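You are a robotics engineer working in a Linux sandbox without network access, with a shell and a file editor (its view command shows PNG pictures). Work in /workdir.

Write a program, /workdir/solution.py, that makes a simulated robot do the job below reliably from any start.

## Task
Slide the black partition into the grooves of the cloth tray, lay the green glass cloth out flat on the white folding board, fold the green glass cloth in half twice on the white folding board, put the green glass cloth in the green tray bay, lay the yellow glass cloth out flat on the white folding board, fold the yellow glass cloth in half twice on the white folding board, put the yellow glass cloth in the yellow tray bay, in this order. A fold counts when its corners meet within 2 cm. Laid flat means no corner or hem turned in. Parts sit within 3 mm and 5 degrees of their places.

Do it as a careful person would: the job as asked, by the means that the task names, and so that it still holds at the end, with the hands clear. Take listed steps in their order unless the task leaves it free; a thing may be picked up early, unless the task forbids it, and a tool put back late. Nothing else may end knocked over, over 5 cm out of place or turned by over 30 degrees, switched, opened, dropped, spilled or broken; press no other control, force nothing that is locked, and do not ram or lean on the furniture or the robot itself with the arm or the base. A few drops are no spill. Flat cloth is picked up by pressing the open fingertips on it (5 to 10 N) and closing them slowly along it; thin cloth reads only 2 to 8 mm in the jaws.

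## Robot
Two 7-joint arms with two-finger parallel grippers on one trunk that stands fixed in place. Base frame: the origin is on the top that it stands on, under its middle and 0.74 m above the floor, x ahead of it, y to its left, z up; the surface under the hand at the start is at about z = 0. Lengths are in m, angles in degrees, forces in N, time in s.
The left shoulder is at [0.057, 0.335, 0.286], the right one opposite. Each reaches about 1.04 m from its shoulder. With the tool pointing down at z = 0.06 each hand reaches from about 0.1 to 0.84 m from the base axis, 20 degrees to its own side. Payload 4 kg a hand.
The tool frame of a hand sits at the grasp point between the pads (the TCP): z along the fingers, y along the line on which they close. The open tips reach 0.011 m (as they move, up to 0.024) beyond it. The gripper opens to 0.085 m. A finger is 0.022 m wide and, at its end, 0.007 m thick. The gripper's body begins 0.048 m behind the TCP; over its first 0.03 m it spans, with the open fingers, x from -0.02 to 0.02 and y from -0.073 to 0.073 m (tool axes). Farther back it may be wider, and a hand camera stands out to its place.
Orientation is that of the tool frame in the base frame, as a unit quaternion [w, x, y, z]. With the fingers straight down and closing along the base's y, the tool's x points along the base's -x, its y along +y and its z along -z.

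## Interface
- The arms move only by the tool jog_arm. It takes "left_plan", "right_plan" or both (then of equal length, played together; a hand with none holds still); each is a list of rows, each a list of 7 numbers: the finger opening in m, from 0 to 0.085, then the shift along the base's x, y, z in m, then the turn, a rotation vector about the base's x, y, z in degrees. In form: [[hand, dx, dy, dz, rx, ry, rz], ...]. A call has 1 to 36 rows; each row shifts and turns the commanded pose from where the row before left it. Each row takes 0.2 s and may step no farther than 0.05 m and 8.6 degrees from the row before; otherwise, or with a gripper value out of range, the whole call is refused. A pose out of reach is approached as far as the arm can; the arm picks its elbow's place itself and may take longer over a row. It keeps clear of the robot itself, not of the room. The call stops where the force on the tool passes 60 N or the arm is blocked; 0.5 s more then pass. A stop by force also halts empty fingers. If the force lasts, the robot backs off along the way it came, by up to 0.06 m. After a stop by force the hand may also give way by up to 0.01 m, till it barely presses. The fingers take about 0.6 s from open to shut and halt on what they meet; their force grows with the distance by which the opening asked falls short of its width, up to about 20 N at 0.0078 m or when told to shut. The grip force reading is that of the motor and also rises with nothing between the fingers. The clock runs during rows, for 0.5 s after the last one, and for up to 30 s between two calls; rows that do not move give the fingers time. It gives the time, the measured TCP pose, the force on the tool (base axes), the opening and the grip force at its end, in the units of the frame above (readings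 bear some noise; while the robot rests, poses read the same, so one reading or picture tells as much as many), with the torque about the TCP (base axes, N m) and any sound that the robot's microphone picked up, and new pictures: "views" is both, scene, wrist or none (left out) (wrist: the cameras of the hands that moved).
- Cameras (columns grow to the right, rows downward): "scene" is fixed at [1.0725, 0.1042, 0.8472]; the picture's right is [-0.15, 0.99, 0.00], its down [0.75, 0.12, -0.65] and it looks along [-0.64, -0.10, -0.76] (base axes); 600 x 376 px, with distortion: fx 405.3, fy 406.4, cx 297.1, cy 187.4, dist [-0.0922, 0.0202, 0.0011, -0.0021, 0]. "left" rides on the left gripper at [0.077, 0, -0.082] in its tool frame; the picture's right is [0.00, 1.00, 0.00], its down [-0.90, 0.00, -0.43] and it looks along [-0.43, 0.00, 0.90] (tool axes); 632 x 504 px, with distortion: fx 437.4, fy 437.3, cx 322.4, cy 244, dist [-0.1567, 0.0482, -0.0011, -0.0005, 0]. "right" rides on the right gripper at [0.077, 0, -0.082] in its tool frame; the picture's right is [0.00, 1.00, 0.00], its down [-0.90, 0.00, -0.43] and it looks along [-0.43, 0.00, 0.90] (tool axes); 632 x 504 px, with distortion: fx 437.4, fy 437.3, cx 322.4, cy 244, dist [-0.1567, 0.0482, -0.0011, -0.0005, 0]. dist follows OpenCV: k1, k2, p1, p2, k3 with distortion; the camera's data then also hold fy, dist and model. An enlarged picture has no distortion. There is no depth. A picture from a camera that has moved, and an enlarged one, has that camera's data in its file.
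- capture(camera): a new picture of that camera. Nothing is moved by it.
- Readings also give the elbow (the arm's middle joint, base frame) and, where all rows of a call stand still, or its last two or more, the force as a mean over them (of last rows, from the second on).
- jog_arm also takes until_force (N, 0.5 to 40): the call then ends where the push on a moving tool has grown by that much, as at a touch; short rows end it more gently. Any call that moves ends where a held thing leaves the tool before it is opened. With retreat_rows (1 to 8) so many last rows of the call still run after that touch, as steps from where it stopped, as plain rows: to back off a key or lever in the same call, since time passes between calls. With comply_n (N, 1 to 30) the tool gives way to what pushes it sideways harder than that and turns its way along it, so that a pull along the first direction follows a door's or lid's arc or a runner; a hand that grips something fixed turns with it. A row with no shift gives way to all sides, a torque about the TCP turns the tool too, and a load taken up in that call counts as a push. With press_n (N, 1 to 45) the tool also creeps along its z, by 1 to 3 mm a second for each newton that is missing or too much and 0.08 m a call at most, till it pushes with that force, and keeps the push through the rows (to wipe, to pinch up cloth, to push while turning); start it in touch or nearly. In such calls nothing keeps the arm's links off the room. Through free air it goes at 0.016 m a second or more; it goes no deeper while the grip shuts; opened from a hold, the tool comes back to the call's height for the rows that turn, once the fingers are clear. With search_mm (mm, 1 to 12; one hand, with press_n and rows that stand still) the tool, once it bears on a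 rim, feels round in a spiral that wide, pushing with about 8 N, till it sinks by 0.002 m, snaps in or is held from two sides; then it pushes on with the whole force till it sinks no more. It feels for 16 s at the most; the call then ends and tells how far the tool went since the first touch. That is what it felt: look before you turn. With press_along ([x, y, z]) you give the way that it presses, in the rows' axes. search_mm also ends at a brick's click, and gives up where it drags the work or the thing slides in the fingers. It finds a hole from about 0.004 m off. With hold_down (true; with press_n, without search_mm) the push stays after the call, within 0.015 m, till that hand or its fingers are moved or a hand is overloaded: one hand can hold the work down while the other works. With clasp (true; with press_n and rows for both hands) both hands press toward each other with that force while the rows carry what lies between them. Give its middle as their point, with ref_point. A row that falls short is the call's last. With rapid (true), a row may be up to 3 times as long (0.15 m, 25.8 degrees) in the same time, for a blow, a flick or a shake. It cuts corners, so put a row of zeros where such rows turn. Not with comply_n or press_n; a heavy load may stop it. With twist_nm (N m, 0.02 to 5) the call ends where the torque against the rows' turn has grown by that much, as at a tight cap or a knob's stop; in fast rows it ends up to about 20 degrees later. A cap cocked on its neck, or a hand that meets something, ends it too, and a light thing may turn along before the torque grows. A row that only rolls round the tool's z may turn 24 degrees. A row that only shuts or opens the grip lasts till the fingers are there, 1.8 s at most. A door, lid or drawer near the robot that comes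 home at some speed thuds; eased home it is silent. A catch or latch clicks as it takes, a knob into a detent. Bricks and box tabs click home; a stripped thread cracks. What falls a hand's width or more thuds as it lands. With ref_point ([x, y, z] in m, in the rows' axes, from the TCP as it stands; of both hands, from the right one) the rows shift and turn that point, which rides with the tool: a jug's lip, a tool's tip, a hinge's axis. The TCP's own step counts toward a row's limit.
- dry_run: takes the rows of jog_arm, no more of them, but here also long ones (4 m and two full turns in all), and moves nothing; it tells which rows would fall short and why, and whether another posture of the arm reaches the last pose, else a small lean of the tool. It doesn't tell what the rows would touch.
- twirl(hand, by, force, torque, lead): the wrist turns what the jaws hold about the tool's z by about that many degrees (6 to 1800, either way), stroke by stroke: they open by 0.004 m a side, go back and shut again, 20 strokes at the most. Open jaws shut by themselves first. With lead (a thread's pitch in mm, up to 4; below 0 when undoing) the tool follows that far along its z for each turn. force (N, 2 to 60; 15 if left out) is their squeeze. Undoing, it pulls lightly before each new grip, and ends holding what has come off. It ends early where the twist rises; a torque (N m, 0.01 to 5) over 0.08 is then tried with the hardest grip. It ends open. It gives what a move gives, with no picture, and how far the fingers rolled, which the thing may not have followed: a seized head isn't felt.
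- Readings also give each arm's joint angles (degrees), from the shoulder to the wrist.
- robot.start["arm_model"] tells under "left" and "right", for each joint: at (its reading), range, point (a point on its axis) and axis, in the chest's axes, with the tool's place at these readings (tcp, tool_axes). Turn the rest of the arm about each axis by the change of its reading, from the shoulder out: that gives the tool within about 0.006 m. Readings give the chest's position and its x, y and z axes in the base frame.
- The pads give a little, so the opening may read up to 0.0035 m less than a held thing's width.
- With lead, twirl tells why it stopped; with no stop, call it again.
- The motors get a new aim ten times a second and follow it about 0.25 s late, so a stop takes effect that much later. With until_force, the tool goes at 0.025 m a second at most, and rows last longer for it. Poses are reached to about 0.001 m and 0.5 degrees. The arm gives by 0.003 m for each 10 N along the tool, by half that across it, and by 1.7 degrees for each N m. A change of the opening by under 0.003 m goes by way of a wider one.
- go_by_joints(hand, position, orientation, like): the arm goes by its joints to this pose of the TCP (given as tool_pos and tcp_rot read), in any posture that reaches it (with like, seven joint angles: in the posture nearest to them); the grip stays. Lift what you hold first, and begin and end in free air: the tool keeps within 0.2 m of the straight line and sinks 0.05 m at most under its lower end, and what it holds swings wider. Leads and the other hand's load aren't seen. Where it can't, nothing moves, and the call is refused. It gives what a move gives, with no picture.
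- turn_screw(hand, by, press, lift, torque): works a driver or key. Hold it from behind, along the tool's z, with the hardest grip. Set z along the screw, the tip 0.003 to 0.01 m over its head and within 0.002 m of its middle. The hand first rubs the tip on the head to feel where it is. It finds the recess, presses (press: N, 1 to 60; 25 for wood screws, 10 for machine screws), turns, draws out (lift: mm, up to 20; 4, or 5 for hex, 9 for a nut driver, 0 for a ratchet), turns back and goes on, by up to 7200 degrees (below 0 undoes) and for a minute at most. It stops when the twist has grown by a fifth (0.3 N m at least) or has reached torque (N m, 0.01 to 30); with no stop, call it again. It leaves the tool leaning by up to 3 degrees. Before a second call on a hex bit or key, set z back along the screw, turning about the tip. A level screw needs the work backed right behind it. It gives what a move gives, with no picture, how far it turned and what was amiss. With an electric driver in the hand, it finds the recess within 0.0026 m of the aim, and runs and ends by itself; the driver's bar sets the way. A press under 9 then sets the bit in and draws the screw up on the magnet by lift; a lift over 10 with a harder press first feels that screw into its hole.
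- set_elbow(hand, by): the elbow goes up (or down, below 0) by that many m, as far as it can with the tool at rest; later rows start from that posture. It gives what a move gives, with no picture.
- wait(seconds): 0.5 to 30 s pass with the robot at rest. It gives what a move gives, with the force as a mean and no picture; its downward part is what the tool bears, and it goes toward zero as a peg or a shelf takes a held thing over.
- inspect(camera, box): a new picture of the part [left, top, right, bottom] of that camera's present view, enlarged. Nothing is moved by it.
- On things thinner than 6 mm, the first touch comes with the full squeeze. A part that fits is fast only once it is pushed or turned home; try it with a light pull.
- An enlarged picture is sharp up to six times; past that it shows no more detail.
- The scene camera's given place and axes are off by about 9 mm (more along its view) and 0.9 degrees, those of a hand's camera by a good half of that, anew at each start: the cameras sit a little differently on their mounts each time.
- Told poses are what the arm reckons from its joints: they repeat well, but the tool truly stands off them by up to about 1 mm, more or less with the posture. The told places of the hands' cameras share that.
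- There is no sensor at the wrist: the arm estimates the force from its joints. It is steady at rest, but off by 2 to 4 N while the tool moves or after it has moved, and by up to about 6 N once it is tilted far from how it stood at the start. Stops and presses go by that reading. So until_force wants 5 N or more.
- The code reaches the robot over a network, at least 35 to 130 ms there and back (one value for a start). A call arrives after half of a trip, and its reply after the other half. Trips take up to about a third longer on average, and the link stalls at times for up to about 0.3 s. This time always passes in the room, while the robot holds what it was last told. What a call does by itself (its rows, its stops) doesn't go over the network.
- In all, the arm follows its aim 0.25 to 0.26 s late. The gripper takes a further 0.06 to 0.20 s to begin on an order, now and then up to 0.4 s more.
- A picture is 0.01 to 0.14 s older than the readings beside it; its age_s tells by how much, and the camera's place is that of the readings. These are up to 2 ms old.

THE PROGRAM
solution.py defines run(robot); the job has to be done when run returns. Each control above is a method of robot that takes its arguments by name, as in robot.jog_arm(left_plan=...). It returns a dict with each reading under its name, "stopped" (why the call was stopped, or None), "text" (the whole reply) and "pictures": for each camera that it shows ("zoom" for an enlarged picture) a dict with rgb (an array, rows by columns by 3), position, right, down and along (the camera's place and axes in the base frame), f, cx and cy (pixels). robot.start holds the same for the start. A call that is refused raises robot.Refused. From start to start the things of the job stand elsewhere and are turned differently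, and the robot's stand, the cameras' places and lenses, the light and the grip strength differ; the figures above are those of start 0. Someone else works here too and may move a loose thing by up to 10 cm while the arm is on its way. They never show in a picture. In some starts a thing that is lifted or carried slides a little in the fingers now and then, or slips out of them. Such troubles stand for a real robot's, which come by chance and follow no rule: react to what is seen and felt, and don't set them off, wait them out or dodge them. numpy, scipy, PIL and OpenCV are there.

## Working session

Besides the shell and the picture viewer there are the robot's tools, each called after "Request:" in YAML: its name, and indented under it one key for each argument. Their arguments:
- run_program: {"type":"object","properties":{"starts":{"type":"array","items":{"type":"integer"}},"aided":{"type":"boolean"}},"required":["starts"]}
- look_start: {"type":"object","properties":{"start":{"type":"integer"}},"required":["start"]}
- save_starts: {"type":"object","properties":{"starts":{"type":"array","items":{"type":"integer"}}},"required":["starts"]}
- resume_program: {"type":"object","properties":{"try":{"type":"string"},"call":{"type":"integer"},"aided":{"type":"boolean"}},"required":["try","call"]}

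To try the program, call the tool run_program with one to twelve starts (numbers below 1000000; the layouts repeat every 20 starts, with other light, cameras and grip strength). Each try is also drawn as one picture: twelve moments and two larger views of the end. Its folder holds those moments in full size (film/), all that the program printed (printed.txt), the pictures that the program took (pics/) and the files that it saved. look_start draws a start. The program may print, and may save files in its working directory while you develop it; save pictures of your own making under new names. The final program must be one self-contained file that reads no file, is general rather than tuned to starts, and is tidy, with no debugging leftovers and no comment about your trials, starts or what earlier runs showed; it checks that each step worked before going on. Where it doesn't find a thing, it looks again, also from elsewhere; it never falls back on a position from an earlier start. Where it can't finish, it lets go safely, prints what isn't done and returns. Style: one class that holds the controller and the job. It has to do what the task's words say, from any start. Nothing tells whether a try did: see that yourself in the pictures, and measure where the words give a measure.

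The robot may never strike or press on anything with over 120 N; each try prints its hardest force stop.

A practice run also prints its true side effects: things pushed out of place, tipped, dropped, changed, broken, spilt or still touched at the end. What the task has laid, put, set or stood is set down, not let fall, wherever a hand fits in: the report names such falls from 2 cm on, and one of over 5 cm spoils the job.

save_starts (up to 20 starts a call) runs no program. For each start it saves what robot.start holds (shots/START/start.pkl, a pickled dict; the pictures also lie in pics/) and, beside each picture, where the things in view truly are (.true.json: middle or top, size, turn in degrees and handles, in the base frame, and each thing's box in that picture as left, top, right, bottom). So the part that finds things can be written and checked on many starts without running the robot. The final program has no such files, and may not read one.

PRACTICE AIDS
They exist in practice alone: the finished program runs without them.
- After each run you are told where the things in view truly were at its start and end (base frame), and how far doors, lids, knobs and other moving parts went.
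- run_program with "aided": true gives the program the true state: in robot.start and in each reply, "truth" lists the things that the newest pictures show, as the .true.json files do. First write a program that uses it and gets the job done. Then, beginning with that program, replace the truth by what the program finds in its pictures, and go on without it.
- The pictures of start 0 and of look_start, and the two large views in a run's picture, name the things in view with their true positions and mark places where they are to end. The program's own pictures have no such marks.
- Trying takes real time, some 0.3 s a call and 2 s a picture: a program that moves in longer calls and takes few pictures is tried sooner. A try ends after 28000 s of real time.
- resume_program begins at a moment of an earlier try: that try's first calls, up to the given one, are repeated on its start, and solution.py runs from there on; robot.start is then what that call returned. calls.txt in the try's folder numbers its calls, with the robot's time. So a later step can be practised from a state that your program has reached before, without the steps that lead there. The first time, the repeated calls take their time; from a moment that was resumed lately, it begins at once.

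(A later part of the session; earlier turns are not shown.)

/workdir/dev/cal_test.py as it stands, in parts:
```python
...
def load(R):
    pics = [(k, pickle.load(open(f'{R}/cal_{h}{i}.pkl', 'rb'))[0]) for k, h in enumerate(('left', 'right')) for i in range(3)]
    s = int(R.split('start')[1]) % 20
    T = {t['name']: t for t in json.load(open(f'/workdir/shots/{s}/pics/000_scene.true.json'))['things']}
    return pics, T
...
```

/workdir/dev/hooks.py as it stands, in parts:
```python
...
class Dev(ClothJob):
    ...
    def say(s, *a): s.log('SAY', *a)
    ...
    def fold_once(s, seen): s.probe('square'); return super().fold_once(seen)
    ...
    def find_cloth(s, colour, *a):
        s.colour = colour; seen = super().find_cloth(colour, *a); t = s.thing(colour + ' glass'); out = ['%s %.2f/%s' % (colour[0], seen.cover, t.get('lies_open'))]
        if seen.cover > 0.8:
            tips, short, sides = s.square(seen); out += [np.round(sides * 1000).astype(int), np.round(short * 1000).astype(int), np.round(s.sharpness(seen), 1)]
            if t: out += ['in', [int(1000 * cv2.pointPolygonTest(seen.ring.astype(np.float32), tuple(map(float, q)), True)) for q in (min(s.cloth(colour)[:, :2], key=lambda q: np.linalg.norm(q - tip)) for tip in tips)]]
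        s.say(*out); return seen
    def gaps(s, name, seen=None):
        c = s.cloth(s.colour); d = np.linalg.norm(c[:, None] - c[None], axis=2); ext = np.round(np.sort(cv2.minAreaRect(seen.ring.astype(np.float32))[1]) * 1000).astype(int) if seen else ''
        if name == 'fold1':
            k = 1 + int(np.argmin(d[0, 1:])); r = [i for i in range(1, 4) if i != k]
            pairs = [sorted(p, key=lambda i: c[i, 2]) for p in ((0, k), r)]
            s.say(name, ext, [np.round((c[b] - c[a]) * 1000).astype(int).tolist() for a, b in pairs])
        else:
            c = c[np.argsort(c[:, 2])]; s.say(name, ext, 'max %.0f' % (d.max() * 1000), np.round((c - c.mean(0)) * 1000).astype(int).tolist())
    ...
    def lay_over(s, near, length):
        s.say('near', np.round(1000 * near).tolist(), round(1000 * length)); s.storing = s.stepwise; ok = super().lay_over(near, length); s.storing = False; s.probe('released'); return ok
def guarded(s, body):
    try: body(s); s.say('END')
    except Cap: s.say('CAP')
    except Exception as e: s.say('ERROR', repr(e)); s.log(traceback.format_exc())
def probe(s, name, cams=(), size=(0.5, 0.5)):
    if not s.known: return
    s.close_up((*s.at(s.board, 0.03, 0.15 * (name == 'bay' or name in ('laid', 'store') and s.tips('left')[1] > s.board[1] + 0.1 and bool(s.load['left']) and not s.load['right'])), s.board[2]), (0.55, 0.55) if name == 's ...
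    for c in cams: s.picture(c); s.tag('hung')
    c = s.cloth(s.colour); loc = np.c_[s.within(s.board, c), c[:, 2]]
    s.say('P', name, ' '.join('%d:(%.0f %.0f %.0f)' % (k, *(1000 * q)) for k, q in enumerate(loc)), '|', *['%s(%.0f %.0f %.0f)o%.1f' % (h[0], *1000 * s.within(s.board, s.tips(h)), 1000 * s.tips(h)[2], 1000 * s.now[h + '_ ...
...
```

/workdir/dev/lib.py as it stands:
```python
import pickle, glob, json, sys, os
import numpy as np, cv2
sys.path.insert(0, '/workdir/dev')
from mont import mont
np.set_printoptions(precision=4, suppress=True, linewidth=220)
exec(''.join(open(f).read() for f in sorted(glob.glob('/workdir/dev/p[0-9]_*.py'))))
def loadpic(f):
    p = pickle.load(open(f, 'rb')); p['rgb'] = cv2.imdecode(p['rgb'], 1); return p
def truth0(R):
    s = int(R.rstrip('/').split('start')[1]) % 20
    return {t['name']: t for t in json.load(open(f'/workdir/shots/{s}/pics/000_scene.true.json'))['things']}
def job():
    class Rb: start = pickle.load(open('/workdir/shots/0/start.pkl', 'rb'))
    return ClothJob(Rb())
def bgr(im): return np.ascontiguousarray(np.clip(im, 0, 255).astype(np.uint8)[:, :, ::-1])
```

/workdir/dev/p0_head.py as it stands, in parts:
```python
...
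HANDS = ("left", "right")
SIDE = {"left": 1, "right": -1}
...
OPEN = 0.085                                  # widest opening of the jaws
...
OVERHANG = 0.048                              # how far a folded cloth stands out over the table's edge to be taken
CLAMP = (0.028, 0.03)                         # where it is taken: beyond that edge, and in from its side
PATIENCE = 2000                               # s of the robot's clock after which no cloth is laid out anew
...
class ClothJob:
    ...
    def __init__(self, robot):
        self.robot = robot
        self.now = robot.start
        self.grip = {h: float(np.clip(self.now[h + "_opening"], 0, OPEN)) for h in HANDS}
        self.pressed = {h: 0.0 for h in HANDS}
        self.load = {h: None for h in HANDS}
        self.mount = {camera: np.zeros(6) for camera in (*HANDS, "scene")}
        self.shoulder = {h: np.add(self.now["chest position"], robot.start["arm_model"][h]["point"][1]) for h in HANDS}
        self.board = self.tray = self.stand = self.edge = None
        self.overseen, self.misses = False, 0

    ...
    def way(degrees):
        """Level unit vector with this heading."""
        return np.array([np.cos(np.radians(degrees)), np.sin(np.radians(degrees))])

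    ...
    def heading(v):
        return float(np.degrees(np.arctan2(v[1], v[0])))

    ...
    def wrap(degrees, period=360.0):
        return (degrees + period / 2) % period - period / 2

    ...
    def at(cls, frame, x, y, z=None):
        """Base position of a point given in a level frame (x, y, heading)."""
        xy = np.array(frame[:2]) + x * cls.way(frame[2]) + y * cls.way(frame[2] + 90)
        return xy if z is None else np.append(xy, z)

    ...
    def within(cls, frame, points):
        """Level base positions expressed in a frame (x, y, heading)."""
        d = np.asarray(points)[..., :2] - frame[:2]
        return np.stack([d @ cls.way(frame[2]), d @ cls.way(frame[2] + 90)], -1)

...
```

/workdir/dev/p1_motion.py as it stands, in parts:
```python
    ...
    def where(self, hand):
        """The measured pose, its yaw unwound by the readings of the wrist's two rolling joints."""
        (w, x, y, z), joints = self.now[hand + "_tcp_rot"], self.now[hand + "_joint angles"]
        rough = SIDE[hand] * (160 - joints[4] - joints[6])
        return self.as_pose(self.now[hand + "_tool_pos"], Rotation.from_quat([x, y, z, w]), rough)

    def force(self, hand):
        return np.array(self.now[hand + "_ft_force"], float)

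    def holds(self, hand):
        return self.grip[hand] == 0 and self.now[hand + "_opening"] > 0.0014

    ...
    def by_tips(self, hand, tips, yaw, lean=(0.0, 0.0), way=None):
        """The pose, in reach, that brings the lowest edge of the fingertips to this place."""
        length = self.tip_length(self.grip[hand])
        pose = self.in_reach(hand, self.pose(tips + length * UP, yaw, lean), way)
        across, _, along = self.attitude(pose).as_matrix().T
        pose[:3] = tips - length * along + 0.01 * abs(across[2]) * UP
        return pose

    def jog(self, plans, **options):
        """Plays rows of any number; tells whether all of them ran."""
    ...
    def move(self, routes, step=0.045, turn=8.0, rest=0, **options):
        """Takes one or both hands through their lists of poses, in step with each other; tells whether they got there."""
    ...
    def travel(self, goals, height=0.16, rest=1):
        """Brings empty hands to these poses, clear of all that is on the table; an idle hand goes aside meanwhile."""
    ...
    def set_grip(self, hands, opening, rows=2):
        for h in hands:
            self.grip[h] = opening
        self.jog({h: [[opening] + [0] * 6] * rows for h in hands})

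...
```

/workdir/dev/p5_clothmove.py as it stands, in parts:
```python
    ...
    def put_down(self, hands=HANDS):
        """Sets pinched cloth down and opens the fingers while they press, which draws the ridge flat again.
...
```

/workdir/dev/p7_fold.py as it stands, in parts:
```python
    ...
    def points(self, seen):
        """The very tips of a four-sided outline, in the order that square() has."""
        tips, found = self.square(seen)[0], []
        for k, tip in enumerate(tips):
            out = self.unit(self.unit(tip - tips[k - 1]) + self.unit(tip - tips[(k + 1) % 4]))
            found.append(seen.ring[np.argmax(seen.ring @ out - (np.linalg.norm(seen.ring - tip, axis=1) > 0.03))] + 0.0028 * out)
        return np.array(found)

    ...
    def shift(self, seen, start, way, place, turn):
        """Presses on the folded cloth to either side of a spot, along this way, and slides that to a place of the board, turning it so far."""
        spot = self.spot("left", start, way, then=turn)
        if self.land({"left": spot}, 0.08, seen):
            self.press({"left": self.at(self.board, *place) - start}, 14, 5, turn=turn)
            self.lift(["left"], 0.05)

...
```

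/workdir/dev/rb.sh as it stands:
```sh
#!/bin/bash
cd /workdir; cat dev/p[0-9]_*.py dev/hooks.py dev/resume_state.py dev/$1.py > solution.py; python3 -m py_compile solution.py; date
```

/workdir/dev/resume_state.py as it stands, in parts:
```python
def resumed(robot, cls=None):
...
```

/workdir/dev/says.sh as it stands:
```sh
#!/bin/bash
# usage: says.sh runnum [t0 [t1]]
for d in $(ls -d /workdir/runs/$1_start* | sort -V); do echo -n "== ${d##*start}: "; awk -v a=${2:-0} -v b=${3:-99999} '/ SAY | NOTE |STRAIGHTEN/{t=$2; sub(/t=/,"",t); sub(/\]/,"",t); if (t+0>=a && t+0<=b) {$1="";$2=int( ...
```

```bash
cd /workdir/dev; ./says.sh 056 255 | tr ';' '\n'; python3 tags2.py 4 450 look,hung 255 9999 056_start130
```

```text
== 130:  255 P released 0:(119 -145 6) 1:(117 134 13) 2:(117 138 8) 3:(117 -133 6) | l(-31 130 68)o22.4 r(-30 -129 67)o22.4
 255 fold1 -> True
 258 STRAIGHTEN go_ r
 263 y 0.50/0.53
 263 P strip 0:(120 -145 6) 1:(117 134 13) 2:(117 138 8) 3:(117 -133 6) |
 263 fold1 [141 285] [[-3, 12, 0], [0, -4, 5]]
 280 y 0.42/0.49
 280 P store 0:(239 -6 -38) 1:(-13 -11 13) 2:(-17 -11 8) 3:(230 -15 -34) |
 292 P store 0:(240 -20 -37) 1:(-13 -11 13) 2:(-17 -11 8) 3:(216 -15 -35) | l(240 -52 -16)o74.8 r(241 -108 -15)o75.1
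 294 P store 0:(242 -30 -11) 1:(-13 -11 13) 2:(-17 -11 8) 3:(221 -21 -35) | l(242 -49 -6)o34.8 r(241 -111 -7)o35.2
 296 P store 0:(238 -39 4) 1:(-13 -11 13) 2:(-17 -11 8) 3:(235 -19 -32) | l(241 -44 0)o1.2 r(241 -115 -0)o0.0
 300 NOCLAMP l50.0 r50.3 {'l': -14, 'r': -145}
 300 P store 0:(249 -16 -30) 1:(-13 -11 13) 2:(-17 -11 8) 3:(225 -16 -36) | l(240 2 46)o50.0 r(241 -161 46)o50.3
 314 y 0.42/0.5
 314 P store 0:(248 -13 -32) 1:(-14 -11 13) 2:(-18 -11 8) 3:(225 -13 -37) |
 324 P store 0:(248 -13 -31) 1:(-14 -11 13) 2:(-18 -11 8) 3:(225 -13 -37) | l(241 -49 -16)o75.1 r(242 -105 -17)o75.7
 326 P store 0:(250 -23 -6) 1:(-14 -11 13) 2:(-18 -11 8) 3:(226 -18 -36) | l(241 -46 -6)o35.2 r(241 -108 -5)o35.5
 328 P store 0:(248 -28 14) 1:(-13 -10 13) 2:(-17 -10 8) 3:(231 -23 -37) | l(241 -45 1)o1.5 r(240 -108 -0)o2.0
 332 NOCLAMP l50.0 r50.3 {'l': -12, 'r': -142}
 332 P store 0:(245 -18 -34) 1:(-13 -10 13) 2:(-17 -10 8) 3:(227 -21 -40) | l(241 4 46)o50.0 r(241 -158 47)o50.3
 345 y 0.41/0.49
 345 P store 0:(245 -17 -35) 1:(-13 -10 13) 2:(-17 -10 8) 3:(227 -20 -40) |
 356 P store 0:(246 -19 -34) 1:(-13 -10 13) 2:(-17 -10 8) 3:(223 -20 -40) | l(240 -54 -16)o75.1 r(241 -107 -16)o75.7
 358 P store 0:(248 -34 -4) 1:(-12 -10 13) 2:(-17 -10 8) 3:(219 -23 -38) | l(240 -52 -7)o35.5 r(241 -110 -6)o35.5
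 359 P store 0:(251 -36 11) 1:(-12 -9 13) 2:(-16 -10 8) 3:(231 -27 -38) | l(241 -49 1)o1.5 r(240 -112 0)o1.5
 363 NOCLAMP l50.3 r50.3 {'l': -17, 'r': -144}
 363 P store 0:(240 -112 -63) 1:(36 -6 13) 2:(32 -5 8) 3:(213 -106 -65) | l(240 -2 46)o50.3 r(241 -160 46)o50.3
 363 fold2 -> False
 370 y 0.36/0.44
 370 END
```

View /workdir/pics/m.png

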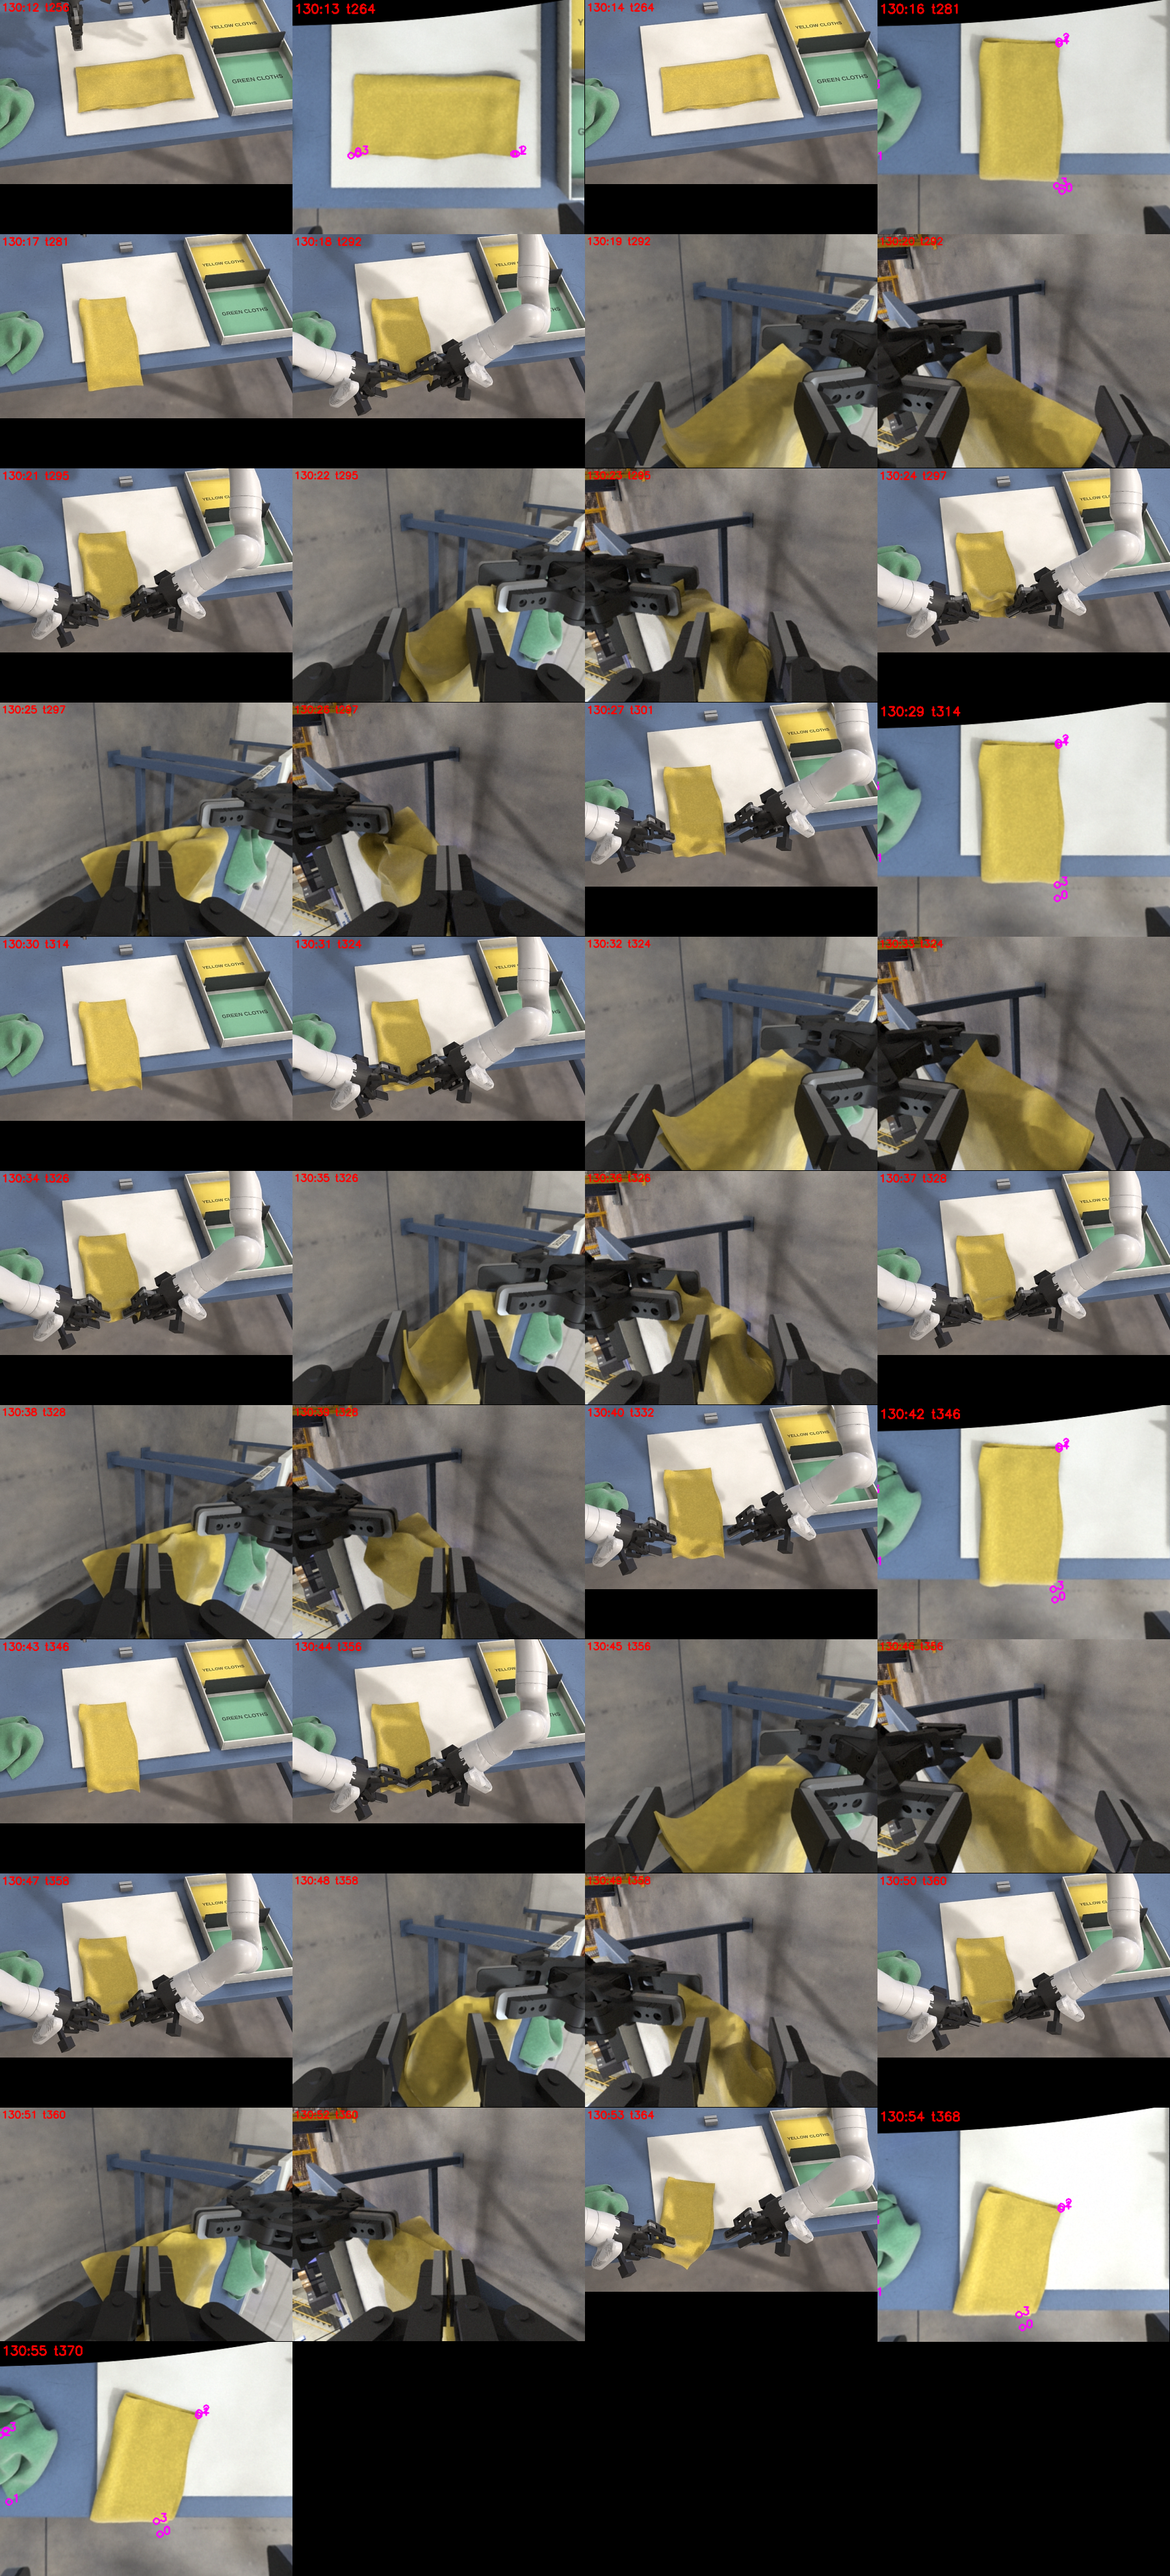

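```bash
cd /workdir/dev; cat > r12.py <<'EOF'
class V(Dev):
    colour = 'yellow'
    def will_meet(s, *a): super().will_meet(*a); return True
    def low(s, h, x, y, z, tilt, opening):
        s.grip[h] = opening; inward = s.way(s.board[2] - SIDE[h] * 90)
        mid = s.at(s.board, x, y, z) + opening / 2 * np.append(np.cos(np.radians(tilt)) * inward, np.sin(np.radians(tilt)))
        return s.by_tips(h, mid, s.board[2] + SIDE[h] * 180, tilt * inward, s.way(s.board[2]))
    def trial(s, h, hem, tilt=55, x0=0.023, x1=0.023, x2=0.023, depth=0.022, z=-0.052, keep=False):
        E, y = s.edge, hem - SIDE[h] * depth; out = hem + SIDE[h] * 0.012
        s.say('TRIAL', h, tilt, x0, x1, x2)
        above, level = s.low(h, E + x0 + 0.004, out, 0.02, tilt, OPEN), s.low(h, E + x0, out, z, tilt, OPEN)
        s.travel({h: above}, height=0.12)
        ok = s.move({h: [level, s.low(h, E + x0, y, z, tilt, OPEN)]}, step=0.015); s.say('in', ok, s.force(h)); s.probe('store', [h])
        s.move({h: [s.low(h, E + x1, y, -0.022, tilt, OPEN), s.low(h, E + x2, y, -0.008, tilt, OPEN)]}, step=0.008); s.probe('store', [h])
        leg = s.low(h, E + x2, y, -0.008, tilt, 0.0)[:3] - s.where(h)[:3]
        s.jog({h: [[o, *leg / 6, 0, 0, 0] for o in np.linspace(OPEN, 0, 7)[1:]] + [[0] * 7] * 2}); s.probe('store', [h])
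        s.say('GOT %.1f' % (1000 * s.now[h + '_opening']))
        if keep: s.load[h] = SimpleNamespace(cloth=True, opening=0.03, stay=0.0); return
        s.drop([h])
    def drop(s, hands):
        s.set_grip(hands, 0.03)
        for h in hands: s.load[h] = None
        s.move({h: [s.where(h) + [0.004, SIDE[h] * 0.04, -0.003, 0, 0, 0], s.where(h) + [0.004, SIDE[h] * 0.05, 0.07, 0, 0, 0]] for h in hands}, step=0.02)
    def hems(s, seen):
        ring = s.within(s.board, seen.ring); hems = ring[np.abs(ring[:, 0] - s.edge + 0.004) < 0.005, 1]; return hems.max(), hems.min()
def body(s):
    seen = s.find_cloth('yellow')
    ok = s.fold_once(seen); s.say('fold1 ->', ok); s.put_down()
    seen = s.find_cloth('yellow', (0.05, 0)); s.probe('strip')
    tips = s.points(seen); length = np.linalg.norm(tips[[0, 2]] - tips[[1, 3]], axis=1).mean() - 0.002; s.say('length', length)
    along = tips[0] + tips[3] - tips[1] - tips[2]
    s.shift(seen, tips.mean(0), along, (s.edge + 0.03 - length / 2, -0.075), s.wrap(s.board[2] - s.heading(along)))
    seen = s.find_cloth('yellow', (0.11, -0.075)); s.probe('store'); a, b = s.hems(seen)
    s.trial('left', a, keep=True); s.trial('right', b, keep=True); s.drop(HANDS)
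    c = s.at(s.board, s.edge + 0.03 - length / 2, -0.075); seen = s.find_cloth('yellow', (0.11, -0.075))
    s.shift(seen, c, s.way(s.board[2]), (s.edge + 0.04 - length / 2, -0.075), 0)
    seen = s.find_cloth('yellow', (0.11, -0.075)); s.probe('store'); a, b = s.hems(seen)
    s.trial('left', a, x1=0.031, x2=0.027, z=-0.056, keep=True); s.trial('right', b, x1=0.031, x2=0.027, z=-0.056, keep=True)
    if all(s.holds(h) for h in HANDS):
        s.stepwise = True; s.lay_over(s.within(s.board, s.points(seen)[2:]), length); seen = s.find_cloth('yellow', (0.06, -0.075)); s.gaps('fold2', seen)
    else: s.drop(HANDS)
def run(robot):
    s = resumed(robot, V); s.cap = 420; guarded(s, body)
EOF
sed -i 's/^CLAMP = (0.028, 0.03) /CLAMP = (0.027, 0.022)/' p0_head.py; ./rb.sh r12
```

```text
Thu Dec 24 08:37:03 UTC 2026
```

Request:
resume_program:
  try: "038_start130"
  call: 137
  aided: true

```text
start 130: the program ran to its end; ended at 366 s after 111 calls; force stops 0; side effects: none; picture: runs/057_start130/film.png
truly, at the start (base frame, m): partition middle [0.27, 0.13, 0.03], turned 90.0 degrees; green glass cloth middle [0.563, -0.243, 0.016], its own corners [[0.557, -0.265, 0.001], [0.67, -0.226, 0.001], [0.556, -0.242, 0.003], [0.548, -0.232, 0.003]], 35% lying open; white folding board top [0.485, 0.105, 0.005], turned 90.0 degrees; green tray bay top [0.564, 0.415, 0.004], turned 90.0 degrees; yellow glass cloth middle [0.297, -0.211, 0.014], its own corners [[0.212, -0.188, 0.003], [0.322, -0.142, 0.001], [0.221, -0.256, 0.001], [0.202, -0.173, 0.001]], 30% lying open; yellow tray bay top [0.376, 0.415, 0.004], turned 90.0 degrees; cloth tray middle [0.47, 0.415, 0.018], turned 90.0 degrees
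truly, at the end (base frame, m): partition middle [0.47, 0.416, 0.034], turned 90.0 degrees; green glass cloth middle [0.563, -0.243, 0.016], its own corners [[0.557, -0.265, 0.001], [0.67, -0.226, 0.001], [0.556, -0.242, 0.003], [0.548, -0.232, 0.003]], 35% lying open; white folding board top [0.485, 0.105, 0.005], turned 90.0 degrees; green tray bay top [0.564, 0.415, 0.004], turned 90.0 degrees; yellow glass cloth middle [0.541, 0.031, 0.012], its own corners [[0.454, 0.114, 0.007], [0.511, 0.095, 0.007], [0.493, 0.082, 0.006], [0.473, 0.097, 0.01]], 31% lying open; yellow tray bay top [0.376, 0.415, 0.004], turned 90.0 degrees
```

```bash
cd /workdir/dev; ./says.sh 057 255 | tr ';' '\n' | cut -c1-400 | head -80; python3 tags2.py 6 300 look,hung 255 9999 057_start130; ls; wc -l p*.py
```

```text
== 130:  255 P released 0:(119 -147 6) 1:(118 133 13) 2:(115 139 7) 3:(117 -132 6) | l(-30 130 68)o22.4 r(-30 -130 67)o22.4
 255 fold1 -> True
 258 STRAIGHTEN go_ r
 263 y 0.49/0.54
 263 P strip 0:(119 -147 6) 1:(118 133 13) 2:(115 139 7) 3:(117 -132 6) |
 263 length 0.2795907399074906
 280 y 0.46/0.52
 280 P store 0:(242 -7 -12) 1:(-32 -11 13) 2:(-38 -14 8) 3:(232 -13 -8) |
 280 TRIAL left 55 0.023 0.023 0.023
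 287 in True [ 2.6 1.7 -1.3]
 287 P store 0:(242 -7 -12) 1:(-32 -11 13) 2:(-38 -14 8) 3:(232 -13 -8) | l(235 -62 -17)o84.8
 289 P store 0:(248 -11 13) 1:(-32 -11 13) 2:(-38 -14 8) 3:(235 -15 9) | l(236 -61 26)o84.8
 292 P store 0:(249 -6 17) 1:(-21 -12 12) 2:(-29 -16 7) 3:(237 -14 10) | l(238 -37 -5)o2.4
 292 GOT 2.4
 292 TRIAL right 55 0.023 0.023 0.023
 297 in True [-2.9 -1.3 1.4]
 297 P store 0:(249 -7 16) 1:(-19 -11 11) 2:(-27 -16 7) 3:(237 -14 10) | l(238 -37 -5)o2.4 r(236 -100 -17)o85.2
 299 P store 0:(249 -7 16) 1:(-18 -11 11) 2:(-27 -16 7) 3:(237 -14 9) | l(238 -37 -6)o2.4 r(237 -99 27)o85.2
 302 P store 0:(249 -10 16) 1:(-16 -10 10) 2:(-26 -16 6) 3:(237 -17 10) | l(238 -40 -5)o2.7 r(237 -119 -3)o2.7
 302 GOT 2.7
 311 y 0.42/0.5
 324 y 0.41/0.47
 324 P store 0:(236 -1 -40) 1:(-8 -12 11) 2:(-18 -18 6) 3:(232 -10 -30) |
 324 TRIAL left 55 0.023 0.031 0.027
 331 in True [ 3. 1.1 -0.7]
 331 P store 0:(236 -13 -40) 1:(-8 -12 11) 2:(-18 -18 6) 3:(235 -10 -29) | l(236 -59 -20)o84.8
 333 P store 0:(239 -14 7) 1:(-8 -12 11) 2:(-18 -18 6) 3:(238 -15 6) | l(239 -59 26)o84.8
 336 P store 0:(248 -16 6) 1:(21 -6 9) 2:(3 -20 7) 3:(246 -13 7) | l(241 -35 -7)o2.4
 336 GOT 2.4
 336 TRIAL right 55 0.023 0.031 0.027
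 342 in True [-2.9 -1.5 -0.5]
 342 P store 0:(248 -16 6) 1:(21 -6 9) 2:(3 -20 7) 3:(246 -13 7) | l(241 -35 -7)o2.4 r(236 -96 -21)o85.2
 344 P store 0:(248 -16 6) 1:(21 -6 9) 2:(3 -20 7) 3:(246 -13 7) | l(241 -35 -7)o2.4 r(241 -95 26)o85.2
 347 P store 0:(248 -16 6) 1:(25 -8 9) 2:(6 -21 7) 3:(246 -13 7) | l(241 -35 -7)o2.4 r(240 -119 -8)o1.5
 347 GOT 1.5
 347 near [[-17.0, -19.0], [-16.0, -142.0]] 280
 348 P store 0:(240 -18 42) 1:(26 -9 9) 2:(8 -22 7) 3:(238 -15 43) | l(234 -35 26)o2.4 r(232 -119 26)o1.5
 350 P store 0:(199 -22 83) 1:(26 -9 9) 2:(8 -22 7) 3:(198 -18 84) | l(194 -36 65)o2.4 r(193 -118 65)o1.5
 352 P store 0:(134 -24 141) 1:(27 -9 9) 2:(8 -22 7) 3:(135 -22 143) | l(134 -38 122)o2.4 r(136 -120 124)o1.5
 354 P store 0:(78 -24 138) 1:(27 -9 9) 2:(8 -22 7) 3:(78 -22 141) | l(81 -39 120)o2.4 r(82 -120 118)o1.5
 356 P store 0:(36 -24 103) 1:(27 -8 9) 2:(8 -22 7) 3:(35 -22 107) | l(40 -39 87)o2.4 r(43 -120 87)o1.5
 357 P store 0:(10 -24 67) 1:(26 -9 10) 2:(8 -22 7) 3:(8 -23 71) | l(14 -41 51)o2.4 r(17 -119 51)o1.5
 359 P store 0:(0 -23 43) 1:(26 -9 9) 2:(8 -22 6) 3:(-3 -22 47) | l(4 -41 28)o2.4 r(9 -120 28)o1.5
 359 P laid 0:(0 -23 43) 1:(26 -9 9) 2:(8 -22 6) 3:(-3 -22 47) | l(4 -41 28)o2.4 r(9 -120 28)o1.5
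 362 P released 0:(-31 10 7) 1:(26 -9 7) 2:(8 -22 6) 3:(-12 -7 10) | l(4 6 67)o22.4 r(9 -167 67)o21.6
 366 y 0.29/0.31
 366 fold2 [148 164] max 60 [[10, -15, -1], [-29, 17, 0], [28, -2, 0], [-10, 0, 3]]
 366 END

base.py
build.sh
cal_test.py
cs.py
ds.py
ds_033_035.pkl
e1.py
e10.py
e11.py
e12.py
e13.py
e14.py
e15.py
e16.py
e17.py
e18.py
e19.py
e2.py
e20.py
e21.py
e22.py
e23.py
e24.py
e25.py
e26.py
e27.py
e28.py
e3.py
e4.py
e5.py
e6.py
e7.py
e8.py
e9.py
ed.py
feat.pkl
feat.py
fold_view.py
h.py
heaps.py
holdcases.pkl
hooks.py
kin.py
last.sh
lib.py
merit.py
mont.py
old033
old046
old048
old050
old052
old054
old_p5.txt
old_p6_035.txt
p0_head.py
p1_motion.py
p2_see.py
p3_part.py
p4_clothsee.py
p5_clothmove.py
p6_flat.py
p7_fold.py
p8_job.py
pick.py
pics_at.py
pinches.py
pl.py
r1.py
r10.py
r11.py
r12.py
r2.py
r3.py
r4.py
r5.py
r6.py
r7.py
r8.py
r9.py
rb.sh
resume_state.py
run_final.txt
says.sh
show.sh
sl.sh
sol_e26.py
state.py
t.py
t1.py
t10.py
t11.py
t12.py
t13.py
t14.py
t15.py
t16.py
t2.py
t3.py
t4.py
t5.py
t6.py
t7.py
t8.py
t9.py
tags.py
tags2.py
v.sh
vis.py
  112 p0_head.py
  134 p1_motion.py
  284 p2_see.py
  200 p3_part.py
  164 p4_clothsee.py
  142 p5_clothmove.py
  196 p6_flat.py
  226 p7_fold.py
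   43 p8_job.py
   18 pick.py
   12 pics_at.py
   30 pinches.py
   11 pl.py
 1572 total
```

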